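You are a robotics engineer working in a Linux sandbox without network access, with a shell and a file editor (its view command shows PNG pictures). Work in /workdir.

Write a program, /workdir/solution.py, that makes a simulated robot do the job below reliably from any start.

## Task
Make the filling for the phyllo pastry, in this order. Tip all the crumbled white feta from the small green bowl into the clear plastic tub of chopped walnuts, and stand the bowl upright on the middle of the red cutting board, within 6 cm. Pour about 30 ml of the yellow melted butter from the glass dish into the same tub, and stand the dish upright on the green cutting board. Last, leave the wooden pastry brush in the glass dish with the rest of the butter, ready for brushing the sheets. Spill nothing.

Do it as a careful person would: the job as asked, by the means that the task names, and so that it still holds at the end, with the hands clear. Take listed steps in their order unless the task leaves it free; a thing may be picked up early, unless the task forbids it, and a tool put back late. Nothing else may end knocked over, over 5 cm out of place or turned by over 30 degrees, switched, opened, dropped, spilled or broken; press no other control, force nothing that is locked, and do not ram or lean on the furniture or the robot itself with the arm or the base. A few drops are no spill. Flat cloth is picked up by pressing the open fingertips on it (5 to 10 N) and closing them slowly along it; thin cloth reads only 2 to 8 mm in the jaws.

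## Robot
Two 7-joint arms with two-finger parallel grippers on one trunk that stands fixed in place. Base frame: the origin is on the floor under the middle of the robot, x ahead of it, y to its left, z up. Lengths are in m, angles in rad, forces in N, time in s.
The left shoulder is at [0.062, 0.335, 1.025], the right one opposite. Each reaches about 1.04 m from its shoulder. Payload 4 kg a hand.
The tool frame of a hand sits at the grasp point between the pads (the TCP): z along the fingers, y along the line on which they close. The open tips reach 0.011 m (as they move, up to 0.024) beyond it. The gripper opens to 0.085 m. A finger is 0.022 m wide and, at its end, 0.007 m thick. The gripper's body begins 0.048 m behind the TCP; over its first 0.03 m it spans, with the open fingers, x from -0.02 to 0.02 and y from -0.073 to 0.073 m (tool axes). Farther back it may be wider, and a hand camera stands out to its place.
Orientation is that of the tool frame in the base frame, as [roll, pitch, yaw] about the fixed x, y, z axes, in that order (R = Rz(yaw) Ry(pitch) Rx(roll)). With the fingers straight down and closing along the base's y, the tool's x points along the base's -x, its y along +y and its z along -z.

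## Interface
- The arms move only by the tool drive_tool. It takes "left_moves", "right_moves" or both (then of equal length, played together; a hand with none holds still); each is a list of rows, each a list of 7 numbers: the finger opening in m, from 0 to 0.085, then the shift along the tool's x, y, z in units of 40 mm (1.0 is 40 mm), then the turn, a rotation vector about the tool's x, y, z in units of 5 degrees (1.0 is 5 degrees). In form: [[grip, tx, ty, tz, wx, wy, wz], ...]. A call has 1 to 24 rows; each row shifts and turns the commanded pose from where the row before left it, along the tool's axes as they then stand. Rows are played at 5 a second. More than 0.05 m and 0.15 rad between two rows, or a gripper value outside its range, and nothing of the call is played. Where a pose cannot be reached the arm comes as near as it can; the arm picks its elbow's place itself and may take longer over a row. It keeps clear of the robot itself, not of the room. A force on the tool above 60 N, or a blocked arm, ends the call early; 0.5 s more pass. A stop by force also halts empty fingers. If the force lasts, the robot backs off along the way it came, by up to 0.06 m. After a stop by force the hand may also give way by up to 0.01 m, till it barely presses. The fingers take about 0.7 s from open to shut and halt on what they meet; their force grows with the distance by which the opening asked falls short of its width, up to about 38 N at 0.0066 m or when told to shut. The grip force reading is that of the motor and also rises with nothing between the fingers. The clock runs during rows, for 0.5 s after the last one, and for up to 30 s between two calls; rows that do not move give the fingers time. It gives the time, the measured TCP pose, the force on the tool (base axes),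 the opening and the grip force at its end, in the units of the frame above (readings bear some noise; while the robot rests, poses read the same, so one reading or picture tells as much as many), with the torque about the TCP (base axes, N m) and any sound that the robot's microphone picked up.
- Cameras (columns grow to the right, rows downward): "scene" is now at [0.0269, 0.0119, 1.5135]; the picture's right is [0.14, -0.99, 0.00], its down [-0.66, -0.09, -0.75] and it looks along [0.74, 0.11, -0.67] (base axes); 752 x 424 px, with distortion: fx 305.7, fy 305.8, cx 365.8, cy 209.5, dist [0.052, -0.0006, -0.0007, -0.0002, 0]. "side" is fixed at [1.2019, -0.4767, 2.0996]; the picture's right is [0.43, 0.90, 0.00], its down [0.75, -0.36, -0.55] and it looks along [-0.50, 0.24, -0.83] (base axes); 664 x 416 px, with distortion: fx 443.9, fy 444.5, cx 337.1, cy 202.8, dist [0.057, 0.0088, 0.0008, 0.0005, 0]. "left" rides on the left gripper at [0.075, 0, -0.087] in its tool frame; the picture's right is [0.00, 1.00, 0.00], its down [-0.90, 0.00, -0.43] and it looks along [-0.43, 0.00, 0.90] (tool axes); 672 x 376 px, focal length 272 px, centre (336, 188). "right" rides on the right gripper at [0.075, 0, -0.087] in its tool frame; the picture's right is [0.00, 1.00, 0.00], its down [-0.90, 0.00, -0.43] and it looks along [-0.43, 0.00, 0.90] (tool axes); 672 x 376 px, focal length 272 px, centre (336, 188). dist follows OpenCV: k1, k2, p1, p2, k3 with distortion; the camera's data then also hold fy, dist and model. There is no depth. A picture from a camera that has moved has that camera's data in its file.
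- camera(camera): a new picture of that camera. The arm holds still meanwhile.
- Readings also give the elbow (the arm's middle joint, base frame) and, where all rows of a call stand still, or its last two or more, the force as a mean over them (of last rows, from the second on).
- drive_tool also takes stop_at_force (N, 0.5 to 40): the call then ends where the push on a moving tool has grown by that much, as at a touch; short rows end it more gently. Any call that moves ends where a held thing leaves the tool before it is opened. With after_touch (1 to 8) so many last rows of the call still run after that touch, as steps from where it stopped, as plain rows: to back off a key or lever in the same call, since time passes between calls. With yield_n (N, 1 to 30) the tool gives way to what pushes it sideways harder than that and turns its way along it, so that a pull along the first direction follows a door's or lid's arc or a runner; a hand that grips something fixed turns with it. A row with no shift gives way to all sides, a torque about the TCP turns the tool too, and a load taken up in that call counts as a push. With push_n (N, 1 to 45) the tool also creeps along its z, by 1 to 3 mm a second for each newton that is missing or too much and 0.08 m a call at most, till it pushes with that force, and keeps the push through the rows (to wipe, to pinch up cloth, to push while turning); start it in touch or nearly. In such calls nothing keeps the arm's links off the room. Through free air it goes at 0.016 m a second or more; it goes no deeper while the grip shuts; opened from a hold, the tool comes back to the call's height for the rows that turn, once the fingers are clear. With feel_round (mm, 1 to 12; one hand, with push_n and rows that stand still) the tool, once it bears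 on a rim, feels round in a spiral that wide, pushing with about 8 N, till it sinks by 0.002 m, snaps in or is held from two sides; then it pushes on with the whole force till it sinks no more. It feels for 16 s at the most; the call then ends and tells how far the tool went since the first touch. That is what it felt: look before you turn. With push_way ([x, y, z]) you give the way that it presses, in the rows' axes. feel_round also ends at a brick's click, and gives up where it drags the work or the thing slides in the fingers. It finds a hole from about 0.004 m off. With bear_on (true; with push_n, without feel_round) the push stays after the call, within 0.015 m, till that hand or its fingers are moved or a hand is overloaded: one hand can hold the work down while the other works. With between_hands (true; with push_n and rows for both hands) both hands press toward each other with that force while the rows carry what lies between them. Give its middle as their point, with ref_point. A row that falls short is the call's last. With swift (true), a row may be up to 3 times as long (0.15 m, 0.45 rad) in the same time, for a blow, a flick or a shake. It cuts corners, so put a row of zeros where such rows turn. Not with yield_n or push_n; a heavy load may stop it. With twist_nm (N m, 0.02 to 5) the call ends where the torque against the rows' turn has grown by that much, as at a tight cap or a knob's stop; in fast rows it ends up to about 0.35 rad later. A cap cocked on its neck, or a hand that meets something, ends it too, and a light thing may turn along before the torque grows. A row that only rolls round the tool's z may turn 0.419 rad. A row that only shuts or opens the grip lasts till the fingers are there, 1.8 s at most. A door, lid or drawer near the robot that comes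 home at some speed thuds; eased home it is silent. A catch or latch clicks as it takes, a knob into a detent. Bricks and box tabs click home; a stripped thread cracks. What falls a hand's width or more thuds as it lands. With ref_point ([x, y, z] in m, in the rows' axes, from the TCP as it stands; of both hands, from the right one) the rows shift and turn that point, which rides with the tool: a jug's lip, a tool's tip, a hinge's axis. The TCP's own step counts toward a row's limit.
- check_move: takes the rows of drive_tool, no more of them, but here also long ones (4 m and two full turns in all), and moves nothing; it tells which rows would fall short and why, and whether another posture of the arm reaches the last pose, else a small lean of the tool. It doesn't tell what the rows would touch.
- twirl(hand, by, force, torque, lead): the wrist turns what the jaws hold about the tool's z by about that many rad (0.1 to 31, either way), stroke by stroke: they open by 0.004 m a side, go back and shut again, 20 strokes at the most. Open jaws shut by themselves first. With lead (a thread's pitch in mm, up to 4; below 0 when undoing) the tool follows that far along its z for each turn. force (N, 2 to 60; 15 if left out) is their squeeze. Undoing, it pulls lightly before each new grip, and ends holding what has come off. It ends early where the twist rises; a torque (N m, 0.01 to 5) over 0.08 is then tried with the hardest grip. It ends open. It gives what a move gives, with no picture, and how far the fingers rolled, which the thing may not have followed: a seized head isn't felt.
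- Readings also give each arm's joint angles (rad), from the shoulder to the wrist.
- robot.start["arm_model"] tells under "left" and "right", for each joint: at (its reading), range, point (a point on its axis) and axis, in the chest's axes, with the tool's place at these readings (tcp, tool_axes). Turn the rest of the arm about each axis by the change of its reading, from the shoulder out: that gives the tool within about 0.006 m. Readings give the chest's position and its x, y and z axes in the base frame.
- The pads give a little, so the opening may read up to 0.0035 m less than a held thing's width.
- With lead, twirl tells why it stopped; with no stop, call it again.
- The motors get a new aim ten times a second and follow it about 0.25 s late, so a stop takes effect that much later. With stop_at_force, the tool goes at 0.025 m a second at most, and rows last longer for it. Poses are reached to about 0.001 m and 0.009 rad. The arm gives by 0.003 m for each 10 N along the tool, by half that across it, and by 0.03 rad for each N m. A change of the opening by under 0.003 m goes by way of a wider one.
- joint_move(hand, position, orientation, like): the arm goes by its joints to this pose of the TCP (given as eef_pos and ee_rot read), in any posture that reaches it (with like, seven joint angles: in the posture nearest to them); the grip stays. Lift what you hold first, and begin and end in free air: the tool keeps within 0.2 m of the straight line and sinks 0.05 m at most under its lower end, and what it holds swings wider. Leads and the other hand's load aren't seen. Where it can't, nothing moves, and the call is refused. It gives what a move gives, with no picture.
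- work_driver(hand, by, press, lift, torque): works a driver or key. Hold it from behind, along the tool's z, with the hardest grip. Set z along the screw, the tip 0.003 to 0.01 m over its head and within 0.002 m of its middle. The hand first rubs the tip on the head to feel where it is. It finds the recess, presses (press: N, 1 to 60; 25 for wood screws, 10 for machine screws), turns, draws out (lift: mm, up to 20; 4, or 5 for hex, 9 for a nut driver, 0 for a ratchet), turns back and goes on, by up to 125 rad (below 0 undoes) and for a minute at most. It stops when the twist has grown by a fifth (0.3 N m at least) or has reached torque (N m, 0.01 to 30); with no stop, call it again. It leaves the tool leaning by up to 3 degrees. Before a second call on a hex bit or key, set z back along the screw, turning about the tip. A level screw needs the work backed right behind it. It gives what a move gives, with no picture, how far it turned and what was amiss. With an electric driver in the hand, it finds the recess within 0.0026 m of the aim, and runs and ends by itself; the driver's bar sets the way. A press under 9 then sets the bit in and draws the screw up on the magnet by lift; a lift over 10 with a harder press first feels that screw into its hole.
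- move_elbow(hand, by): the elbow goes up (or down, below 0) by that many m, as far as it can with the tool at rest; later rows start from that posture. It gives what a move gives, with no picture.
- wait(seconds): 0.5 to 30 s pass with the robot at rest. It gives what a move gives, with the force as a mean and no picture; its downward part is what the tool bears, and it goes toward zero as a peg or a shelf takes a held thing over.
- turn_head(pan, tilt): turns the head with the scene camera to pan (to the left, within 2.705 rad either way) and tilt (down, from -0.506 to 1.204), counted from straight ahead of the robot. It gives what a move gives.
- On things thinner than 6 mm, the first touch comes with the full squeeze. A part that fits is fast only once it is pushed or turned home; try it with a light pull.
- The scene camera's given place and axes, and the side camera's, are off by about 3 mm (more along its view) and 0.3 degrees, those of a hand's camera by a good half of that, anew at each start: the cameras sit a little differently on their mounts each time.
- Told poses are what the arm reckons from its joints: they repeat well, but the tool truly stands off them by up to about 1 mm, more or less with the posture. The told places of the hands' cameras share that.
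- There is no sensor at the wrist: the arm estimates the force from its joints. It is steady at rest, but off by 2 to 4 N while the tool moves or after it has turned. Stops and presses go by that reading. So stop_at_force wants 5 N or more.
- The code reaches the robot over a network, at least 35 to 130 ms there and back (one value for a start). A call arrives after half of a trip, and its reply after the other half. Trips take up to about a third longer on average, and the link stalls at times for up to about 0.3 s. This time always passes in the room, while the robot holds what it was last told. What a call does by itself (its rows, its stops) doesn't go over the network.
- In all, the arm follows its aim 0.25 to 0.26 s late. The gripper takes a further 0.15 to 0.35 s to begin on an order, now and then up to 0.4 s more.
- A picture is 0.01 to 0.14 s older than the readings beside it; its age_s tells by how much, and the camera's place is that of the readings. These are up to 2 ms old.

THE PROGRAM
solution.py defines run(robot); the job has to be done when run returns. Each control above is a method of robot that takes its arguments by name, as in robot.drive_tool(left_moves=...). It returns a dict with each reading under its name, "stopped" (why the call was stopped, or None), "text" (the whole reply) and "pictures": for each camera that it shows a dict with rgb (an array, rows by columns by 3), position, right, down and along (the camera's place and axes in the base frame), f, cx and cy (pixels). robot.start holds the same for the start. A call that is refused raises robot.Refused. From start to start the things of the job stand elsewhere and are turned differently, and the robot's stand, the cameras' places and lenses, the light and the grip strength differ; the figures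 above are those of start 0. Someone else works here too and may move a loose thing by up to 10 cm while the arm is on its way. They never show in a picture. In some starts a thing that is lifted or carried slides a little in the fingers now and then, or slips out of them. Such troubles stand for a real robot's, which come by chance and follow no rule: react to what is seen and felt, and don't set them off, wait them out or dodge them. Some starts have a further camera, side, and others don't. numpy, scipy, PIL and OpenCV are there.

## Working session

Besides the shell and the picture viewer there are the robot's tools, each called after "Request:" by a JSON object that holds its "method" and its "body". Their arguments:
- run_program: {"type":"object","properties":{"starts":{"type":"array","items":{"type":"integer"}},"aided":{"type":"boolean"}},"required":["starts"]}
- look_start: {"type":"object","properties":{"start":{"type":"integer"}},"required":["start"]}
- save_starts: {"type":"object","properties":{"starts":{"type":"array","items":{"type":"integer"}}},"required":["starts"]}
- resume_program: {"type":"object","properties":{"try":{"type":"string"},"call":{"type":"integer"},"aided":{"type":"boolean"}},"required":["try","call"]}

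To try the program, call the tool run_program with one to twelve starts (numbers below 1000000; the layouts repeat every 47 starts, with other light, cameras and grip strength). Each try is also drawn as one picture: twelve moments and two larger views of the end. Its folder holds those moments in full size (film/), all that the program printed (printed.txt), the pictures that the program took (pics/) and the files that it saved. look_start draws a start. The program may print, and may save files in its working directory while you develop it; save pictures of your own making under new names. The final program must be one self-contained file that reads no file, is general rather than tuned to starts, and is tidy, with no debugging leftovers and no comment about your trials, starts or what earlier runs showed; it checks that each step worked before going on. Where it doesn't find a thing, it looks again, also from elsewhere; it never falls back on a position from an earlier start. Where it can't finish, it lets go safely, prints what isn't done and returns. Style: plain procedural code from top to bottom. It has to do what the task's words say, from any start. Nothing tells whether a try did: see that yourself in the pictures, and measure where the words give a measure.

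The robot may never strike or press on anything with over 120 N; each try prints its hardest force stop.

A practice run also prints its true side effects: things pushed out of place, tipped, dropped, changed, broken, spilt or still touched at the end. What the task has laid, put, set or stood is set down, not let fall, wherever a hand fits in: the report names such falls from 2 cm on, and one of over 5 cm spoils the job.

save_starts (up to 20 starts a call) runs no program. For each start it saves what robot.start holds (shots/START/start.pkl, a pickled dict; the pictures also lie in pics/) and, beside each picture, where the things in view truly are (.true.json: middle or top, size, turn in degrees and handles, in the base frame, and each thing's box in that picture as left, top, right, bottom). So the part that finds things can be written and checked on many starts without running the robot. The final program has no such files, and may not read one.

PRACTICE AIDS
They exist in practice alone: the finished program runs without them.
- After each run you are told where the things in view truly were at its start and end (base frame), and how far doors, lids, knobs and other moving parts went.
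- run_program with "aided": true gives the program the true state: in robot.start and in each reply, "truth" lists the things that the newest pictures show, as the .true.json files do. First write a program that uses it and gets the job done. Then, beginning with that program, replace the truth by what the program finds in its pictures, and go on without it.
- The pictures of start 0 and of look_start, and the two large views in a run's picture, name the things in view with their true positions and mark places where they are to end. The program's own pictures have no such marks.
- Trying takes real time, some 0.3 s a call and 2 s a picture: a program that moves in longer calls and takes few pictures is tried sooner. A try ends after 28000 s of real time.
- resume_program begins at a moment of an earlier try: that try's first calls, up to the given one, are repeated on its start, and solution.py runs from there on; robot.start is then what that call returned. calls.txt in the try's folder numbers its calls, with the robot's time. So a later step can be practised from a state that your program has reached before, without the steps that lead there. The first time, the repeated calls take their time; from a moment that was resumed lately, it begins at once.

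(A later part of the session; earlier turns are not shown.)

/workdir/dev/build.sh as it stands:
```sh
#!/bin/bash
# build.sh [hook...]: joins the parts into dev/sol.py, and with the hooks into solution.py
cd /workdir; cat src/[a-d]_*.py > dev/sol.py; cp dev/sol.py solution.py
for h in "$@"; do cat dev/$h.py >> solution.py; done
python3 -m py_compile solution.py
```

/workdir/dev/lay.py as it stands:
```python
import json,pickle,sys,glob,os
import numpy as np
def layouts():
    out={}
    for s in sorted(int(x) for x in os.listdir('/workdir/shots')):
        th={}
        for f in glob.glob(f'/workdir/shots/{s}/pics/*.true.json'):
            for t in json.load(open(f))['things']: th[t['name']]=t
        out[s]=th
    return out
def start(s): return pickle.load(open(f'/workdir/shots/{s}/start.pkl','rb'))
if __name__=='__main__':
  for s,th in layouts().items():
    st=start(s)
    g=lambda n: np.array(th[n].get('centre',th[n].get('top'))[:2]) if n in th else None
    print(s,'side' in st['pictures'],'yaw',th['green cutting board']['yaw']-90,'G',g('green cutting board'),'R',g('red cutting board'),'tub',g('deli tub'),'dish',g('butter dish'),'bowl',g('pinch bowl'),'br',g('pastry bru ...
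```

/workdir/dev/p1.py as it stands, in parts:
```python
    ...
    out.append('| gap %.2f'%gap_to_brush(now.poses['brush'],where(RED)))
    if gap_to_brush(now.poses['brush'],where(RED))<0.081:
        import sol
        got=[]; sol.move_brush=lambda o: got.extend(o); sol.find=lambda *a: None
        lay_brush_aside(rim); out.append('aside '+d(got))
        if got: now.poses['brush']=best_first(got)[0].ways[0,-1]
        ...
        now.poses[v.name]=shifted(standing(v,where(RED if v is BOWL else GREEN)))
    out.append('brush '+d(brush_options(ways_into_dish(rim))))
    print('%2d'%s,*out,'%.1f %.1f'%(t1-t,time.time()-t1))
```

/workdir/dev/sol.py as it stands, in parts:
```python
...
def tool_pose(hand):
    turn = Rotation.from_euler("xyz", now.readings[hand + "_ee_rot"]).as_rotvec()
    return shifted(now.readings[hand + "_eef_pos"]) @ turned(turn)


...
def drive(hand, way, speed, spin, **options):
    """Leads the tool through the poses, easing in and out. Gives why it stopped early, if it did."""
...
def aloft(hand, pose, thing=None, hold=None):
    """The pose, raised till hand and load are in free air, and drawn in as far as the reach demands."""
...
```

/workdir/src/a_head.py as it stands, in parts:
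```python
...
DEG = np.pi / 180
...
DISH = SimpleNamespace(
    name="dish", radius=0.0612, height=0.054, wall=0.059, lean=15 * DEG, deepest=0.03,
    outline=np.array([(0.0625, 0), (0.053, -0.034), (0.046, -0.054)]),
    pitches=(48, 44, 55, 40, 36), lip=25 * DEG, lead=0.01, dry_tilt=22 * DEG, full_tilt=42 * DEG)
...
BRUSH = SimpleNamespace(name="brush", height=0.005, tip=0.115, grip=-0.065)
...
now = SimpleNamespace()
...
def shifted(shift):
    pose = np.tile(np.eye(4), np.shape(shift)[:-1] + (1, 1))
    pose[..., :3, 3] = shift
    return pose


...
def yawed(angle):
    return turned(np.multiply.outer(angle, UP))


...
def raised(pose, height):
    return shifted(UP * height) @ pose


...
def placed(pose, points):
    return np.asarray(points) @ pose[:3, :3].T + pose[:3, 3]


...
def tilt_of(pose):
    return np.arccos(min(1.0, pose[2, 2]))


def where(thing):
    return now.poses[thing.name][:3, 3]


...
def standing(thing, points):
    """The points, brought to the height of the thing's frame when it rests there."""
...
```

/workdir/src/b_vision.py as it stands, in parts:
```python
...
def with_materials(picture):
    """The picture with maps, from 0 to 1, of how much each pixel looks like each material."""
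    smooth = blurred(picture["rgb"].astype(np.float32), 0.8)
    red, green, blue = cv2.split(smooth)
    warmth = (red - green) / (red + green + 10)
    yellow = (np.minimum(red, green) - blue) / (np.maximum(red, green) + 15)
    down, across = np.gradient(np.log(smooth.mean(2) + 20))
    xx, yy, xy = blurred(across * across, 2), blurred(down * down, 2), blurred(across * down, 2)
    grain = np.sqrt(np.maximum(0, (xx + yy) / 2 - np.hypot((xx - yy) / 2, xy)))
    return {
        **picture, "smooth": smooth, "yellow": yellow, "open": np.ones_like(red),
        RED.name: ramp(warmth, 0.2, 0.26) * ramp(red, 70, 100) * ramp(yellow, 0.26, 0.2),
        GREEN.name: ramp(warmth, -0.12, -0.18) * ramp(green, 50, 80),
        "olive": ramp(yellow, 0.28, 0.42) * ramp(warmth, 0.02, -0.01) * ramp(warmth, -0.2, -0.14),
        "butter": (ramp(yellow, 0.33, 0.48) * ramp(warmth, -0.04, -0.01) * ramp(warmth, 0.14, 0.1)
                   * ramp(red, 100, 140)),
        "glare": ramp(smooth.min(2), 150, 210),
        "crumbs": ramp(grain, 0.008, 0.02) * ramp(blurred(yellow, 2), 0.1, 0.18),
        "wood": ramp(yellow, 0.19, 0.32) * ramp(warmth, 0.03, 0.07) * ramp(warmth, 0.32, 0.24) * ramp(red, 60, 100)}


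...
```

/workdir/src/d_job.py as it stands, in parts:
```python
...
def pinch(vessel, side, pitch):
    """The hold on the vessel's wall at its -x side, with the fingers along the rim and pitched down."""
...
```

View /workdir/dev/m1.png

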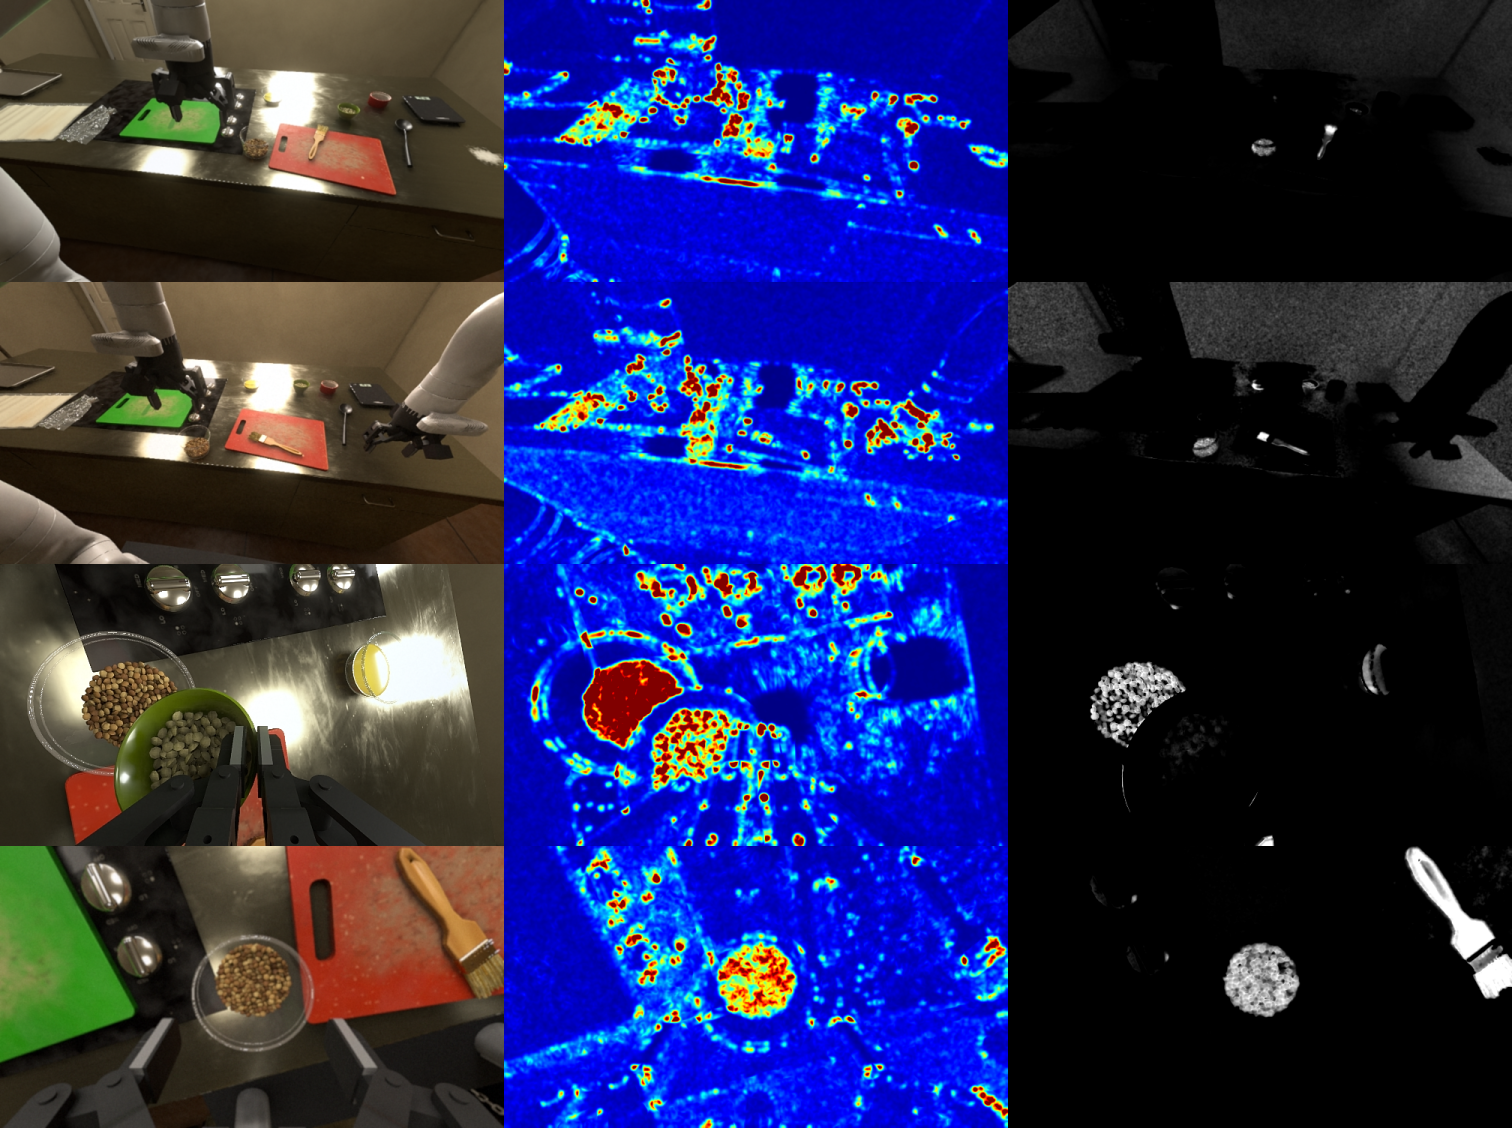

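```bash
cd /workdir/src; sed -i 's/ramp(grain, 0.008, 0.02) \* ramp(blurred(yellow, 2), 0.1, 0.18)/ramp(grain, 0.015, 0.04) * ramp(blurred(yellow, 2), 0.14, 0.22)/' b_vision.py; cd ../dev
cat > hook.py <<'E'


# ---- development hook
import pickle, builtins, time
np.set_printoptions(precision=3, suppress=True, linewidth=200)
_log = open('log.txt', 'w'); _EV = []; _TR = {}; _N = [0]; _FIX = True
_NAME = {'tub': 'deli tub', 'bowl': 'pinch bowl', 'dish': 'butter dish', 'brush': 'pastry brush'}
def log(*a): builtins.print('%6.1f' % now.readings.get('time_s', 0), *a, file=_log, flush=True)
def print(*a): builtins.print('%.0f' % now.readings['time_s'], *[str(x)[:110] for x in a]); log('PRINT', *a)
class _Spy:
    def __init__(s, r): s.r = r; s.Refused = r.Refused; s.start = r.start
    def __getattr__(s, n):
        def f(**k):
            r = getattr(s.r, n)(**k)
            if n == 'camera': _TR.clear(); _N[0] += 1
            if 'truth' in r: _TR.update({x['name']: x for x in r['truth']})
            if n == 'check_move' and 'every row is in reach' not in r['text']: log('   check', r['text'][:230].replace('\n', ' '))
            if n in ('drive_tool', 'joint_move'):
                h = k.get('hand') or ('left' if 'left_moves' in k else 'right'); x = ''
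                if now.held and _NAME[now.held.name] in _TR:
                    t = _TR[_NAME[now.held.name]]
                    R = Rotation.from_euler('xyz', r[h + '_ee_rot']).as_matrix()
                    x = 'IN %s %s tilt %s' % (now.held.name, np.round(R.T @ (np.array(t['centre']) - r[h + '_eef_pos']) * 1000), t['tilt'])
                log('  ', n[:5], h[0], r[h + '_eef_pos'], np.round(r[h + '_joint angles'], 1), 'el %.2f' % r[h + '_elbow'][2], 'F %.0f' % norm(r[h + '_contact_force']), 'w', r[h + '_gripper_width'], r[h + '_finger_force'], x,
                    (r['stopped'] or '')[:90], [k_[:60] + (str(v)[:60] if 'ound' in k_ or 'ear' in k_ else '') for k_, v in r.items() if not k_.startswith(('left_', 'right_', 'chest', 'head', 'stopped', 'text', 'time', 'truth', 'pictures'))] or '')
            return r
        return f
def _true(thing):
    t = _TR.get(_NAME[thing.name])
    return t and shifted(standing(thing, t['centre'])) @ yawed(t['yaw'] * DEG * (thing is BRUSH))
def _event(**k):
    _EV.append(dict(k, n=_N[0], t=now.readings['time_s'], truth=dict(_TR), poses=dict(now.poses), held=now.held and now.held.name, hold=now.hold, poured=dict(now.poured),
                    readings={k: v for k, v in now.readings.items() if k.startswith(('left_', 'right_'))}))
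    pickle.dump(_EV, open('meta.pkl', 'wb'))
def _wrap_find(f):
    def g(picture, thing, near, reach):
        _event(f=f.__name__, thing=thing.name, near=near, reach=reach)
        before = now.poses.get(thing.name)
        ok = f(picture, thing, near, reach); T = _true(thing); x = ''
        if T is not None:
            at = [BRUSH.grip * (thing is BRUSH), 0, 0]
            err = norm(placed(now.poses[thing.name], at) - placed(T, at)) if ok else 9
            x = 'err %.1f' % (err * 1000) if ok else ''
            due = norm((T[:3, 3] - near)[:2]) < (0.05 if f.__name__ == 'recognise' else reach * 0.8)
            if (ok or due) and err > (0.006 if f.__name__ == 'recognise' else 0.05):
                x += ' WRONG'
                if _FIX: now.poses[thing.name] = T; ok = True
        if ok or x or reach != 0.2: log('SEE', _N[0], f.__name__, thing.name, ok, where(thing) if ok else '', x)
        return ok
    return g
recognise = _wrap_find(recognise); glimpse = _wrap_find(glimpse)
def _wrap(f, show):
    def g(*a):
        _event(f=f.__name__, args=[getattr(x, 'name', x) for x in a if not isinstance(x, dict)])
        r = f(*a); log('SEE', _N[0], f.__name__, show(a, r)); return r
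    return g
def _held(a, r):
    t = _TR.get(_NAME[a[1].name])
    return '%s tilt %.1f' % (a[1].name, tilt_of(r[1]) / DEG) + (' true %s err %s' % (t['tilt'], np.round(1000 * (placed(r[1], [0, 0, -0.027]) - t['centre']), 1)) if t else '')
check_hold = _wrap(check_hold, _held)
butter_in = _wrap(butter_in, lambda a, r: '%.1f' % r); feta_in = _wrap(feta_in, lambda a, r: r)
brush_in_dish = _wrap(brush_in_dish, lambda a, r: (r, _TR.get('pastry brush', {}).get('tilt')))
_run = run
def run(robot):
    _run(_Spy(robot)); log('END')
E
./build.sh hook; sed -i "s/^    if gap_to_brush(now.poses\['brush'\],where(RED))<0.081:/    now.poured={'bowl':False,'dish':False}\n    if gap_to_brush(now.poses['brush'],where(RED))<0.086 or onward_costs(now.poses['brush'])>1.3:/; s/lay_brush_aside(rim);/got=options_aside();/; s/brush_options(ways_into_dish(rim))/options_into_dish()/" p1.py; python3 p1.py | awk '{print}' | cut -c1-160 | egrep "NONE|^ ?[0-9] |^1[05] |t [0-9]{3}"
```

```text
 0  6  4 t  10 0.80 b   5 0.36 | gap 0.05 aside r f0 p 75 c0.67 bowl r +1 p42 c0.21 dish NONE               brush l f1 p 45 c0.52 0.3 0.1
 1  7 -- t   6 0.79 b   6 0.60 | gap 0.05 aside l f0 p 75 c0.47 bowl l -1 p42 c0.94 dish l +1 p48 c0.14 brush l f1 p 90 c0.23 0.3 0.2
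 2  8  9 t  13 0.77 b  11 0.53 | gap 0.00 aside r f1 p 60 c1.00 bowl r +1 p42 c0.20 dish l -1 p40 c1.04 brush l f1 p 45 c0.50 0.3 0.2
 3  7  1 t   4 0.80 b   8 0.41 | gap 0.03 aside r f1 p 75 c0.20 bowl r +1 p42 c0.23 dish l +1 p48 c0.00 brush l f1 p 75 c0.07 0.3 0.3
 4  7  4 t   6 0.86 b   9 0.55 | gap 0.01 aside r f1 p 75 c0.26 bowl r +1 p42 c0.20 dish l +1 p48 c0.07 brush l f1 p 75 c0.11 0.3 0.2
 5  5  4 t   5 0.83 b  10 0.53 | gap 0.07 aside r f0 p 90 c0.43 bowl l -1 p30 c1.72 dish l +1 p48 c0.00 brush l f1 p 60 c0.25 0.3 0.2
 6  4  6 t   2 0.82 b   6 0.78 | gap 0.01 aside r f1 p 75 c0.26 bowl r +1 p42 c0.20 dish l +1 p48 c0.00 brush l f1 p 75 c0.11 0.3 0.2
 7  5  2 t   5 0.83 b  73 0.22 | gap 0.10                       bowl r +1 p42 c0.20 dish l -1 p48 c0.28 brush l f0 p 45 c0.64 0.3 0.2
 8 12 10 t   4 0.76 b  16 0.36 | gap 0.07 aside r f1 p 45 c1.64 bowl r -1 p42 c0.19 dish l -1 p40 c1.04 brush l f1 p 45 c0.50 0.3 0.1
 9  5  7 t  11 0.72 b   7 0.78 | gap 0.06 aside r f0 p 90 c0.29 bowl r -1 p42 c0.16 dish l -1 p48 c0.37 brush l f1 p 60 c0.26 0.3 0.2
10  5  8 t   9 0.82 b   6 0.49 | gap 0.01 aside r f0 p 90 c0.17 bowl l +1 p42 c0.83 dish l -1 p48 c0.14 brush l f1 p 75 c0.07 0.3 0.2
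15 --  2 t   5 0.76 b   7 0.43 | gap 0.00 aside r f1 p 90 c0.58 bowl r +1 p42 c0.60 dish r +1 p48 c0.00 brush r f1 p 45 c0.52 0.3 0.2
34  8 17 t   2 0.78 b  10 0.46 | gap 0.03 aside r f0 p 90 c0.45 bowl r -1 p42 c0.40 dish NONE               brush l f1 p 60 c0.26 0.3 0.1
```

Request:
{"method": "run_program", "body": {"starts": [0,1,8,10,15,20], "aided": true}}

```text
start 0: the program ran to its end; ended at 144 s after 83 calls; force stops 0; side effects: butter cup is still touched; picture: runs/014_start0/film.png
truly, at the start (base frame, m): pinch bowl middle [0.881, -0.338, 0.968], turned -135.0 degrees; deli tub middle [0.602, 0.054, 0.982], turned 90.0 degrees; red cutting board top [0.624, -0.239, 0.952], turned 82.0 degrees; butter dish middle [0.994, 0.004, 0.968], turned 171.0 degrees; green cutting board top [0.753, 0.415, 0.956], turned 90.0 degrees; pastry brush middle [0.675, -0.188, 0.957], turned -20.0 degrees
truly, at the end (base frame, m): pinch bowl middle [0.623, -0.219, 0.98], turned -175.0 degrees; deli tub middle [0.602, 0.054, 0.982], turned 90.0 degrees; red cutting board top [0.624, -0.239, 0.952], turned 82.0 degrees; butter dish middle [0.953, 0.016, 1.083], turned 173.0 degrees; green cutting board top [0.753, 0.415, 0.956], turned 90.0 degrees; pastry brush middle [0.503, -0.26, 0.957], turned 82.0 degrees; front right hob knob middle [0.974, 0.182, 0.956], turned to 0.0 degrees (shut 0.0, open 240.0); front left hob knob middle [0.895, 0.183, 0.956], turned to 0.0 degrees (shut 0.0, open 240.0); rear left hob knob middle [0.764, 0.184, 0.956], turned to 0.0 degrees (shut 0.0, open 240.0); rear right hob knob middle [0.679, 0.183, 0.956], turned to 0.0 degrees (shut 0.0, open 240.0); cutting board middle [0.753, 0.427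, 0.95], turned 91.0 degrees
truly, parts that move: rear right hob knob turns from 0 (shut) to 240 (open) degrees: 0 at the start, 0 to 0 on the way, 0 at the end; rear left hob knob turns from 0 (shut) to 240 (open) degrees: 0 at the start, 0 to 0 on the way, 0 at the end; cutlery drawer slides from 0 (shut) to 320 (open) mm: 0 at the start, 0 to 0 on the way, 0 at the end; front left hob knob turns from 0 (shut) to 240 (open) degrees: 0 at the start, 0 to 0 on the way, 0 at the end; front right hob knob turns from 0 (shut) to 240 (open) degrees: 0 at the start, 0 to 0 on the way, 0 at the end
120 Setback: the left hand fell short
122 Setback: the left hand fell short
125 Setback: the left hand fell short
128 Setback: the left hand fell short
129 Setback: the left hand fell short
135 Setback: the left hand fell short
138 Setback: the left hand fell short
140 Setback: the left hand fell short
141 Setback: the arm cannot take the dish where it has to go
144 Setback: the arm cannot take the dish where it has to go
144 Not done: pour the butter into the tub and stand the dish on the green board.
144 Not done: leave the brush in the dish.

start 1: the program ran to its end; ended at 209 s after 117 calls; force stops 0; side effects: none; picture: runs/014_start1/film.png
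truly, at the start (base frame, m): pinch bowl middle [0.827, 0.472, 0.968], turned -119.0 degrees; deli tub middle [0.325, 0.467, 0.982], turned 71.0 degrees; red cutting board top [0.646, 0.307, 0.952], turned 127.0 degrees; butter dish middle [0.718, 0.658, 0.968], turned -13.0 degrees; green cutting board top [0.274, 0.861, 0.956], turned 135.0 degrees; pastry brush middle [0.69, 0.315, 0.957], turned 63.0 degrees; rear right hob knob middle [0.387, 0.645, 0.956], turned to 0.0 degrees (shut 0.0, open 240.0); cutting board middle [0.632, 0.321, 0.946], turned 127.0 degrees; rear left hob knob middle [0.445, 0.706, 0.956], turned to 0.0 degrees (shut 0.0, open 240.0)
truly, at the end (base frame, m): pinch bowl middle [0.641, 0.323, 0.98], turned -40.0 degrees; deli tub middle [0.325, 0.467, 0.982], turned 71.0 degrees; red cutting board top [0.646, 0.307, 0.952], turned 127.0 degrees; butter dish middle [0.273, 0.872, 0.984], turned -8.0 degrees; green cutting board top [0.274, 0.861, 0.956], turned 135.0 degrees; pastry brush middle [0.319, 0.916, 1.021], turned -136.0 degrees; rear right hob knob middle [0.387, 0.645, 0.956], turned to 0.0 degrees (shut 0.0, open 240.0); rear left hob knob middle [0.445, 0.706, 0.956], turned to 0.0 degrees (shut 0.0, open 240.0); front left hob knob middle [0.538, 0.798, 0.956], turned to 0.0 degrees (shut 0.0, open 240.0); cutting board middle [0.266, 0.87, 0.95], turned 136.0 degrees; front right hob knob middle [0.596, 0.853, 0.956], turned to 0.0 degrees (shut 0.0, open 240.0)
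truly, parts that move: rear right hob knob turns from 0 (shut) to 240 (open) degrees: 0 at the start, 0 to 0 on the way, 0 at the end; rear left hob knob turns from 0 (shut) to 240 (open) degrees: 0 at the start, 0 to 0 on the way, 0 at the end; front left hob knob turns from 0 (shut) to 240 (open) degrees: 0 at the start, 0 to 0 on the way, 0 at the end; front right hob knob turns from 0 (shut) to 240 (open) degrees: 0 at the start, 0 to 0 on the way, 0 at the end; cutlery drawer slides from 0 (shut) to 320 (open) mm: 0 at the start, 0 to 0 on the way, 0 at the end

start 8: the program ran to its end; ended at 181 s after 111 calls; force stops 0; side effects: none; picture: runs/014_start8/film.png
truly, at the start (base frame, m): pinch bowl middle [0.931, -0.372, 0.968], turned 62.0 degrees; deli tub middle [0.543, 0.114, 0.982], turned -116.0 degrees; red cutting board top [0.674, -0.239, 0.952], turned 82.0 degrees; butter dish middle [0.972, 0.019, 0.968], turned -126.0 degrees; green cutting board top [0.803, 0.415, 0.956], turned 90.0 degrees; pastry brush middle [0.74, -0.246, 0.957], turned -100.0 degrees
truly, at the end (base frame, m): pinch bowl middle [0.668, -0.224, 0.98], turned 152.0 degrees; deli tub middle [0.543, 0.114, 0.982], turned -116.0 degrees; red cutting board top [0.674, -0.239, 0.952], turned 82.0 degrees; butter dish middle [0.796, 0.418, 0.984], turned -91.0 degrees; green cutting board top [0.803, 0.415, 0.956], turned 90.0 degrees; pastry brush middle [0.859, 0.417, 1.021], turned 180.0 degrees
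truly, parts that move: rear right hob knob turns from 0 (shut) to 240 (open) degrees: 0 at the start, 0 to 0 on the way, 0 at the end; rear left hob knob turns from 0 (shut) to 240 (open) degrees: 0 at the start, 0 to 0 on the way, 0 at the end; front left hob knob turns from 0 (shut) to 240 (open) degrees: 0 at the start, 0 to 0 on the way, 0 at the end; front right hob knob turns from 0 (shut) to 240 (open) degrees: 0 at the start, 0 to 0 on the way, 0 at the end; kitchen scale tare button slides from 0 (shut) to 2 (open) mm: -0 at the start, -0 to -0 on the way, -0 at the end; cutlery drawer slides from 0 (shut) to 320 (open) mm: 0 at the start, 0 to 0 on the way, 0 at the end

start 10: the program ran to its end; ended at 210 s after 120 calls; force stops 0; side effects: none; picture: runs/014_start10/film.png
truly, at the start (base frame, m): pinch bowl middle [0.903, -0.068, 0.968], turned 32.0 degrees; deli tub middle [0.351, 0.382, 0.982], turned 83.0 degrees; red cutting board top [0.474, 0.011, 0.952], turned 82.0 degrees; butter dish middle [0.899, 0.236, 0.968], turned -28.0 degrees; green cutting board top [0.603, 0.665, 0.956], turned 90.0 degrees; pastry brush middle [0.52, 0.065, 0.957], turned 54.0 degrees; serving spoon middle [0.588, -0.284, 0.95], turned -17.0 degrees; cutlery drawer middle [0.464, -0.37, 0.783], slid to 0.0 (shut 0.0, open 0.32); cutting board middle [0.474, 0.031, 0.946], turned 82.0 degrees; rear right hob knob middle [0.529, 0.433, 0.956], turned to 0.0 degrees (shut 0.0, open 240.0)
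truly, at the end (base frame, m): pinch bowl middle [0.475, 0.037, 0.98], turned 60.0 degrees; deli tub middle [0.351, 0.382, 0.982], turned 83.0 degrees; red cutting board top [0.474, 0.011, 0.952], turned 82.0 degrees; butter dish middle [0.607, 0.688, 0.984], turned 83.0 degrees; green cutting board top [0.603, 0.665, 0.956], turned 90.0 degrees; pastry brush middle [0.667, 0.67, 1.02], turned 163.0 degrees; cutting board middle [0.603, 0.677, 0.95], turned 91.0 degrees; rear right hob knob middle [0.529, 0.433, 0.956], turned to 0.0 degrees (shut 0.0, open 240.0); rear left hob knob middle [0.614, 0.434, 0.956], turned to 0.0 degrees (shut 0.0, open 240.0)
truly, parts that move: cutlery drawer slides from 0 (shut) to 320 (open) mm: 0 at the start, 0 to 0 on the way, 0 at the end; rear right hob knob turns from 0 (shut) to 240 (open) degrees: 0 at the start, 0 to 0 on the way, 0 at the end; rear left hob knob turns from 0 (shut) to 240 (open) degrees: 0 at the start, 0 to 0 on the way, 0 at the end; front left hob knob turns from 0 (shut) to 240 (open) degrees: 0 at the start, 0 to 0 on the way, 0 at the end; front right hob knob turns from 0 (shut) to 240 (open) degrees: 0 at the start, 0 to 0 on the way, 0 at the end; kitchen scale tare button slides from 0 (shut) to 2 (open) mm: -0 at the start, -0 to -0 on the way, -0 at the end

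start 15: the program ran to its end; ended at 221 s after 124 calls; force stops 0; side effects: none; picture: runs/014_start15/film.png
truly, at the start (base frame, m): pinch bowl middle [0.517, -0.824, 0.968], turned 125.0 degrees; deli tub middle [0.455, -0.276, 0.982], turned -44.0 degrees; red cutting board top [0.307, -0.575, 0.952], turned 37.0 degrees; butter dish middle [0.718, -0.76, 0.968], turned 71.0 degrees; green cutting board top [0.861, -0.204, 0.956], turned 45.0 degrees; pastry brush middle [0.326, -0.58, 0.957], turned 100.0 degrees; serving spoon middle [0.179, -0.864, 0.95], turned -62.0 degrees; cutting board middle [0.321, -0.561, 0.946], turned 37.0 degrees
truly, at the end (base frame, m): pinch bowl middle [0.318, -0.558, 0.98], turned 75.0 degrees; deli tub middle [0.455, -0.276, 0.982], turned -44.0 degrees; red cutting board top [0.307, -0.575, 0.952], turned 37.0 degrees; butter dish middle [0.864, -0.191, 0.984], turned 122.0 degrees; green cutting board top [0.861, -0.204, 0.956], turned 45.0 degrees; pastry brush middle [0.92, -0.161, 1.021], turned -151.0 degrees; cutting board middle [0.321, -0.561, 0.946], turned 37.0 degrees; serving spoon middle [0.179, -0.864, 0.95], turned -62.0 degrees
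truly, parts that move: rear right hob knob turns from 0 (shut) to 240 (open) degrees: 0 at the start, 0 to 0 on the way, 0 at the end; cutlery drawer slides from 0 (shut) to 320 (open) mm: 0 at the start, 0 to 0 on the way, 0 at the end; rear left hob knob turns from 0 (shut) to 240 (open) degrees: 0 at the start, 0 to 0 on the way, 0 at the end; front left hob knob turns from 0 (shut) to 240 (open) degrees: 0 at the start, 0 to 0 on the way, 0 at the end; front right hob knob turns from 0 (shut) to 240 (open) degrees: 0 at the start, 0 to 0 on the way, 0 at the end

start 20: the program ran to its end; ended at 194 s after 110 calls; force stops 0; side effects: none; picture: runs/014_start20/film.png
truly, at the start (base frame, m): pinch bowl middle [0.948, -0.385, 0.968], turned -172.0 degrees; deli tub middle [0.518, 0.05, 0.982], turned 88.0 degrees; red cutting board top [0.624, -0.289, 0.952], turned 82.0 degrees; butter dish middle [0.907, -0.156, 0.968], turned -175.0 degrees; green cutting board top [0.753, 0.365, 0.956], turned 90.0 degrees; pastry brush middle [0.636, -0.303, 0.957], turned -167.0 degrees; rear right hob knob middle [0.679, 0.133, 0.956], turned to 0.0 degrees (shut 0.0, open 240.0); cutting board middle [0.753, 0.377, 0.95], turned 91.0 degrees
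truly, at the end (base frame, m): pinch bowl middle [0.628, -0.264, 0.98], turned -74.0 degrees; deli tub middle [0.518, 0.05, 0.982], turned 88.0 degrees; red cutting board top [0.624, -0.289, 0.952], turned 82.0 degrees; butter dish middle [0.762, 0.385, 0.984], turned -161.0 degrees; green cutting board top [0.753, 0.365, 0.956], turned 90.0 degrees; pastry brush middle [0.817, 0.354, 1.02], turned 150.0 degrees; plastic wrapper middle [0.662, 0.746, 0.951], its own corners [[0.768, 0.691, 0.945], [0.792, 0.801, 0.944], [0.552, 0.811, 0.94], [0.539, 0.676, 0.94]], 70% lying open
truly, parts that move: rear right hob knob turns from 0 (shut) to 240 (open) degrees: 0 at the start, 0 to 0 on the way, 0 at the end; rear left hob knob turns from 0 (shut) to 240 (open) degrees: 0 at the start, 0 to 0 on the way, 0 at the end; cutlery drawer slides from 0 (shut) to 320 (open) mm: 0 at the start, 0 to 0 on the way, 0 at the end; front left hob knob turns from 0 (shut) to 240 (open) degrees: 0 at the start, 0 to 0 on the way, 0 at the end; front right hob knob turns from 0 (shut) to 240 (open) degrees: 0 at the start, 0 to 0 on the way, 0 at the end; kitchen scale tare button slides from 0 (shut) to 2 (open) mm: -0 at the start, -0 to -0 on the way, -0 at the end
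```

```bash
cd /workdir; sed -n '/^ *10[0-9]\./,/^ *125/p' runs/014_start0/log.txt | cut -c1-200; for s in 0 1 8 10 15 20; do echo "== $s: butter $(grep butter_in runs/014_start$s/log.txt | awk '{printf "%s ", $NF}')"; egrep "WRONG|check " runs/014_start$s/log.txt | cut -c1-220 | head -5; done
```

```text
 101.8    drive l [0.5546, 0.0763, 1.1449] [ 0.1  0.2 -0.4  1.5  0.2  0.8 -0.1] el 1.44 F 3 w 0.0852 0.1   ["left joints allow a turn about the tool's z of"]
 105.9 SEE 12 recognise tub True [0.602 0.055 1.021] err 2.4
 105.9    drive l [0.7613, -0.0266, 1.2239] [ 0.3  0.6 -0.4  0.8  0.3  0.9 -0.2] el 1.36 F 3 w 0.0852 0.1   ["left joints allow a turn about the tool's z of"]
 108.7 SEE 13 glimpse dish True [0.997 0.005 0.994] err 2.7
 108.7    drive l [0.9125, 0.0353, 1.092] [ 0.2  0.9 -0.3  0.7  0.4  0.6 -0.2] el 1.27 F 3 w 0.0852 0.0   ["left joints allow a turn about the tool's z of"]
 111.3 SEE 14 recognise dish True [0.993 0.005 0.992] err 2.6
 111.3    drive l [0.9557, 0.072, 1.0322] [ 0.3  1.1 -0.1  0.6  0.3  0.5 -0.6] el 1.23 F 2 w 0.026 0.0   ["left joints allow a turn about the tool's z of"]
 113.8 SEE 15 recognise dish True [0.993 0.005 0.992] err 2.9
 113.8    drive l [0.9888, 0.0615, 0.987] [ 0.3  1.3 -0.1  0.3  0.3  0.6 -0.6] el 1.16 F 3 w 0.026 0.0   ["left joints allow a turn about the tool's z of"]
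 116.1    drive l [0.9878, 0.0599, 0.9899] [ 0.3  1.2 -0.1  0.3  0.3  0.6 -0.6] el 1.16 F 2 w 0.0108 38.0   ["left joints allow a turn about the tool's z of"]
 117.5    drive l [0.952, 0.0737, 1.0792] [ 0.3  1.  -0.1  0.5  0.3  0.7 -0.6] el 1.24 F 6 w 0.0096 37.5 IN dish [-28.  46.  25.] tilt 5  ["left joints allow a turn about the tool's z of"]
 120.2 PRINT Setback: the left hand fell short
 120.2    drive l [0.9447, 0.0754, 1.1012] [ 0.3  1.  -0.1  0.5  0.3  0.7 -0.6] el 1.25 F 6 w 0.0096 37.8 IN dish [-28.  45.  25.] tilt 4  ["left joints allow a turn about the tool's z of"]
 121.5 PRINT Setback: the left hand fell short
 121.5    drive l [0.9448, 0.0753, 1.1008] [ 0.3  1.  -0.1  0.5  0.3  0.7 -0.6] el 1.25 F 6 w 0.0096 37.8 IN dish [-28.  45.  24.] tilt 4  ["left joints allow a turn about the tool's z of"]
 123.0    drive l [0.988, 0.0609, 0.9994] [ 0.3  1.3 -0.1  0.2  0.3  0.7 -0.5] el 1.15 F 5 w 0.0096 37.7 IN dish [-28.  45.  24.] tilt 5  ["left joints allow a turn about the tool's z of"]
 125.1 PRINT Setback: the left hand fell short
== 0: butter 
== 1: butter 121.6 102.8 88.2 
  49.8 SEE 6 recognise brush True [0.517 0.299 0.957] err 7.6 WRONG
 130.3 SEE 19 recognise tub True [0.325 0.467 1.023]  WRONG
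 144.9 SEE 21 recognise tub True [0.325 0.467 1.023]  WRONG
== 8: butter 141.0 113.7 
  20.5 SEE 2 recognise brush True [ 0.74  -0.246  0.957] err 7.3 WRONG
  41.8 SEE 4 recognise tub True [0.543 0.114 1.023] err 9.8 WRONG
 126.6 SEE 19 recognise tub True [0.543 0.114 1.023]  WRONG
 154.2 SEE 23 recognise brush True [ 0.69  -0.087  0.957] err 7.1 WRONG
 154.2 SEE 23 recognise bowl True [ 0.668 -0.224  1.008] err 9.6 WRONG
== 10: butter 124.4 104.7 93.2 
 136.6 SEE 19 recognise tub True [0.351 0.382 1.023]  WRONG
 151.2 SEE 21 recognise tub True [0.351 0.382 1.023]  WRONG
== 15: butter 141.0 120.0 114.5 110.2 
 132.6 SEE 19 recognise tub True [ 0.455 -0.276  1.023]  WRONG
 147.0 SEE 21 recognise tub True [ 0.455 -0.276  1.023]  WRONG
 161.9 SEE 23 recognise tub True [ 0.455 -0.276  1.023]  WRONG
== 20: butter 116.0 88.2 
  44.3 SEE 4 recognise brush True [ 0.651 -0.125  0.957] err 6.3 WRONG
  53.5 SEE 7 recognise dish True [ 0.907 -0.156  0.994] err 9.7 WRONG
 101.2 SEE 12 recognise bowl True [ 0.628 -0.264  1.008] err 7.6 WRONG
 115.5 SEE 15 recognise dish True [ 0.907 -0.156  0.994] err 6.7 WRONG
 133.0 SEE 18 recognise tub True [0.518 0.05  1.023]  WRONG
```

View /workdir/runs/014_start8/film.png

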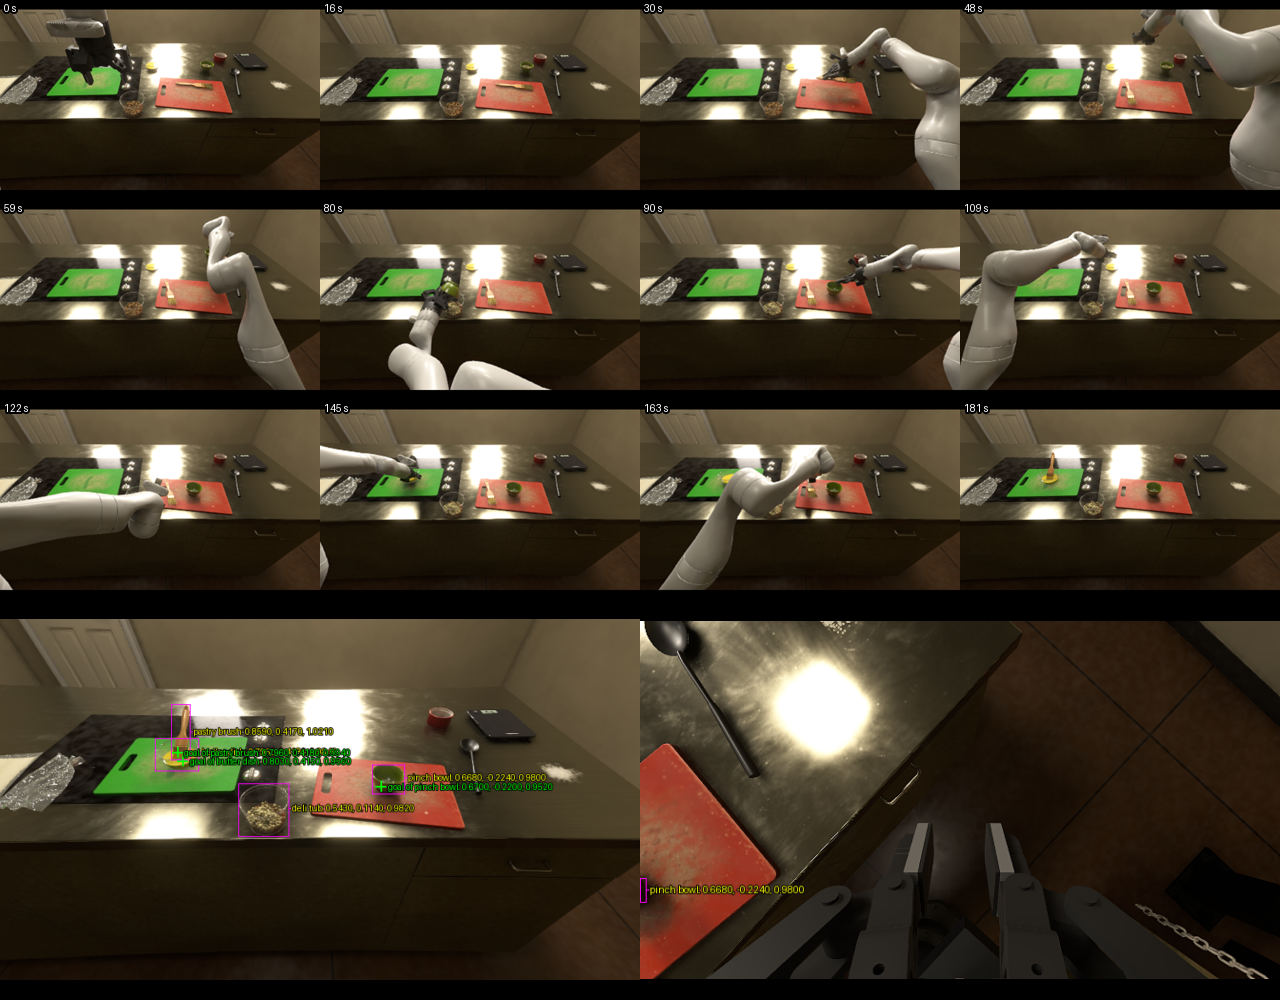

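```bash
cd /workdir; sed -i "s/if not k_.startswith(('left_', 'right_', 'chest'/if 'joints allow' not in k_ and not k_.startswith(('left_', 'right_', 'chest'/" dev/hook.py; cat > dev/lg.sh <<'E'
#!/bin/bash
awk -v a=$2 -v b=$3 '$1>=a && $1<=b' /workdir/runs/$1/log.txt | sed 's/\["[a-z]* joints allow[^"]*"\]//; s/  */ /g' | cut -c1-${4:-170}
E
chmod +x dev/lg.sh; dev/lg.sh 014_start0 124 145; echo; dev/lg.sh 014_start8 110 122
```

```text
 125.1 PRINT Setback: the left hand fell short
 125.1 drive l [0.9529, 0.072, 1.1189] [ 0.3 1. -0.2 0.4 0.3 0.8 -0.6] el 1.24 F 2 w 0.0088 37.4 IN dish [-27. 46. 27.] tilt 6 
 127.8 PRINT Setback: the left hand fell short
 127.8 drive l [0.954, 0.0722, 1.1054] [ 0.3 1.1 -0.2 0.3 0.3 0.8 -0.5] el 1.22 F 5 w 0.0084 37.6 IN dish [-26. 46. 29.] tilt 7 
 129.3 PRINT Setback: the left hand fell short
 129.3 drive l [0.9535, 0.0725, 1.1076] [ 0.3 1.1 -0.2 0.3 0.3 0.8 -0.6] el 1.23 F 7 w 0.0084 37.3 IN dish [-27. 46. 29.] tilt 7 
 130.7 drive l [0.989, 0.0603, 1.0186] [ 0.3 1.3 -0.2 0.2 0.3 0.7 -0.5] el 1.15 F 7 w 0.0084 37.8 IN dish [-27. 46. 29.] tilt 7 
 133.7 SEE 16 check_hold dish tilt 7.0 true 7 err [-1.2 1.2 -2.8]
 133.7 drive l [0.9867, 0.0607, 0.9998] [ 0.3 1.3 -0.2 0. 0.3 0.8 -0.5] el 1.12 F 5 w 0.0084 37.5 IN dish [-26. 46. 28.] tilt 4 ['left hand out of reach, approached as fa
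 135.3 PRINT Setback: the left hand fell short
 135.3 drive l [0.9439, 0.0738, 1.1202] [ 0.3 1.1 -0.2 0.1 0.2 1. -0.5] el 1.21 F 2 w 0.0084 37.8 IN dish [-27. 46. 29.] tilt 1 
 137.9 PRINT Setback: the left hand fell short
 137.9 drive l [0.945, 0.0738, 1.1076] [ 0.3 1.2 -0.2 0. 0.2 1.1 -0.5] el 1.19 F 5 w 0.0084 38.1 IN dish [-26. 46. 29.] tilt 0 
 139.5 PRINT Setback: the left hand fell short
 139.5 drive l [0.9449, 0.0735, 1.1078] [ 0.3 1.2 -0.2 0. 0.2 1. -0.5] el 1.19 F 6 w 0.0084 37.8 IN dish [-26. 46. 29.] tilt 0 
 141.3 PRINT Setback: the arm cannot take the dish where it has to go
 141.3 drive l [0.9466, 0.0724, 1.1045] [ 0.3 1.2 -0.1 0. 0.1 1. -0.5] el 1.19 F 6 w 0.0084 38.4 IN dish [-26. 46. 29.] tilt 0 
 143.5 PRINT Setback: the arm cannot take the dish where it has to go
 143.5 PRINT Not done: pour the butter into the tub and stand the dish on the green board.
 143.5 PRINT Not done: leave the brush in the dish.
 143.5 END

 111.0 SEE 16 recognise dish True [0.969 0.018 0.993] err 3.7
 111.0 drive l [0.9264, -0.0165, 0.9856] [ 0.2 1.2 -0.7 0.5 0.5 0.6 0.5] el 1.18 F 4 w 0.026 0.4 
 113.4 drive l [0.9264, -0.0162, 0.9863] [ 0.2 1.2 -0.6 0.5 0.5 0.6 0.5] el 1.18 F 4 w 0.01 43.7 
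 114.8 drive l [0.8842, -0.0039, 1.09] [ 0.1 1. -0.7 0.6 0.5 0.8 0.4] el 1.25 F 4 w 0.0096 43.8 IN dish [-22. -46. 23.] tilt 3 
 117.5 SEE 17 check_hold dish tilt 4.7 true 3 err [ 3.6 1.9 -4.4]
 117.5 drive l [0.4913, 0.0194, 1.0761] [ 1.1 0.2 0.1 1.9 1.2 0.8 -1.4] el 1.43 F 5 w 0.0096 43.8 IN dish [-23. -46. 22.] tilt 4 
```

```bash
cd /workdir; grep -n "11[3-9]\.\|12[0-3]\." runs/014_start0/calls.txt; grep "^go" runs/007_start0/log.txt | cut -c1-130 | head -12; cat > dev/x1.py <<'E'

def run(robot):
    vars(now).update(robot=_Spy(robot), readings=robot.start, poses={}, out={'left'}, opening={'left':0.0,'right':0.026}, held=DISH, hold=pinch(DISH,1,32*DEG), holder='left', poured={})
    h='left'; g=tool_pose(h); top=aloft(h,g,DISH,now.hold); log('goal',top[:3,3])
    for goal in (top, raised(g,0.03), top):
        drive(h,[goal],0.08,0.7); log('err', (tool_pose(h)-goal)[:3,3]*1000)
        for i in range(5):
            now.readings=now.robot.wait(seconds=0.5); log('err', (tool_pose(h)-goal)[:3,3]*1000, now.readings['left_contact_force'])
    log(now.readings['text'][:900])
E
dev/build.sh hook x1
```

```text
64:64 113.8 s drive_tool
65:65 113.9 s camera
66:66 116.1 s drive_tool
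67:67 117.5 s drive_tool
68:68 120.2 s drive_tool
69:69 121.5 s drive_tool
70:70 123.0 s drive_tool
71:71 123.1 s check_move
go right t 20.5 [0.5408, -0.1063, 1.1391] err 2.7 0.44 q [ 0.1  0.4  0.4  2.  -1.6  1.5  2.3] F [1.0, 1.1, 0.5] w 0.0852
go left t 26.0 [0.8904, 0.0423, 1.0857] err 3.0 0.16 q [ 0.3  0.8 -0.1  1.1  0.5  0.1 -0.4] F [0.7, -1.7, -3.0] w 0.0256
go left t 28.1 [0.9647, 0.0704, 1.0304] err 0.5 0.15 q [ 0.4  1.   0.1  0.7  0.3  0.4 -0.8] F [0.5, -2.6, -2.1] w 0.026
go left t 30.5 [0.9892, 0.0611, 0.9947] err 0.2 0.09 q [ 0.4  1.2  0.1  0.5  0.3  0.4 -0.7] F [0.6, -2.0, -2.6] w 0.0256
go left t 33.5 [0.9894, 0.0616, 1.0128] err 1.9 0.50 q [ 0.3  1.2  0.1  0.5  0.3  0.5 -0.7] F [1.1, -2.0, -5.2] w 0.0076
go left t 36.0 [0.9424, 0.0779, 1.102] err 2.6 0.43 q [ 0.4  0.9  0.1  0.7  0.3  0.5 -0.7] F [1.0, -1.6, -7.3] w 0.006
go left t 38.4 [0.8081, 0.1132, 1.1104] err 132.7 31.46 q [-0.4  0.8 -1.   1.3  0.3  0.3  0.1] F [0.9, 0.1, -1.9] w 0.0
go left t 47.9 [0.6785, 0.1392, 1.1194] err 1.1 0.09 q [-0.6  0.8 -1.4  1.3  0.4  0.8  0.6] F [0.6, -1.7, -2.6] w 0.0
go left t 52.8 [0.6742, 0.1341, 1.1296] err 1.3 0.50 q [-0.6  0.7 -1.3  1.3  0.4  0.9  0.6] F [1.4, -2.1, -2.1] w 0.0
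go left t 57.1 [0.6733, 0.1294, 1.1329] err 0.4 0.23 q [-0.6  0.7 -1.3  1.3  0.5  0.9  0.6] F [1.0, -1.2, -2.1] w 0.0
go left t 61.0 [0.6725, 0.1276, 1.134] err 0.7 0.28 q [-0.5  0.7 -1.3  1.3  0.5  0.9  0.6] F [0.5, -1.4, -2.7] w 0.0
go left t 64.9 [0.6713, 0.1261, 1.1369] err 0.6 0.41 q [-0.5  0.7 -1.3  1.3  0.5  0.9  0.6] F [0.9, -2.7, -2.0] w 0.0
```

Request:
{"method": "resume_program", "body": {"try": "014_start0", "call": 67, "aided": true}}

```text
start 0: the program ran to its end; ended at 142 s after 18 calls; force stops 0; side effects: butter cup is still touched; picture: runs/015_start0/film.png
truly, at the start (base frame, m): pinch bowl middle [0.881, -0.338, 0.968], turned -135.0 degrees; deli tub middle [0.602, 0.054, 0.982], turned 90.0 degrees; red cutting board top [0.624, -0.239, 0.952], turned 82.0 degrees; butter dish middle [0.994, 0.004, 0.968], turned 171.0 degrees; green cutting board top [0.753, 0.415, 0.956], turned 90.0 degrees; pastry brush middle [0.675, -0.188, 0.957], turned -20.0 degrees
truly, at the end (base frame, m): pinch bowl middle [0.623, -0.219, 0.98], turned -175.0 degrees; deli tub middle [0.602, 0.054, 0.982], turned 90.0 degrees; red cutting board top [0.624, -0.239, 0.952], turned 82.0 degrees; butter dish middle [0.957, 0.018, 1.07], turned 171.0 degrees; green cutting board top [0.753, 0.415, 0.956], turned 90.0 degrees; pastry brush middle [0.503, -0.26, 0.957], turned 82.0 degrees; front right hob knob middle [0.974, 0.182, 0.956], turned to 0.0 degrees (shut 0.0, open 240.0); front left hob knob middle [0.895, 0.183, 0.956], turned to 0.0 degrees (shut 0.0, open 240.0); rear left hob knob middle [0.764, 0.184, 0.956], turned to 0.0 degrees (shut 0.0, open 240.0); rear right hob knob middle [0.679, 0.183, 0.956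], turned to 0.0 degrees (shut 0.0, open 240.0); cutting board middle [0.753, 0.427, 0.95], turned 91.0 degrees
truly, parts that move: rear right hob knob turns from 0 (shut) to 240 (open) degrees: 0 at the start, 0 to 0 on the way, 0 at the end; rear left hob knob turns from 0 (shut) to 240 (open) degrees: 0 at the start, 0 to 0 on the way, 0 at the end; cutlery drawer slides from 0 (shut) to 320 (open) mm: 0 at the start, 0 to 0 on the way, 0 at the end; front left hob knob turns from 0 (shut) to 240 (open) degrees: 0 at the start, 0 to 0 on the way, 0 at the end; front right hob knob turns from 0 (shut) to 240 (open) degrees: 0 at the start, 0 to 0 on the way, 0 at the end
```

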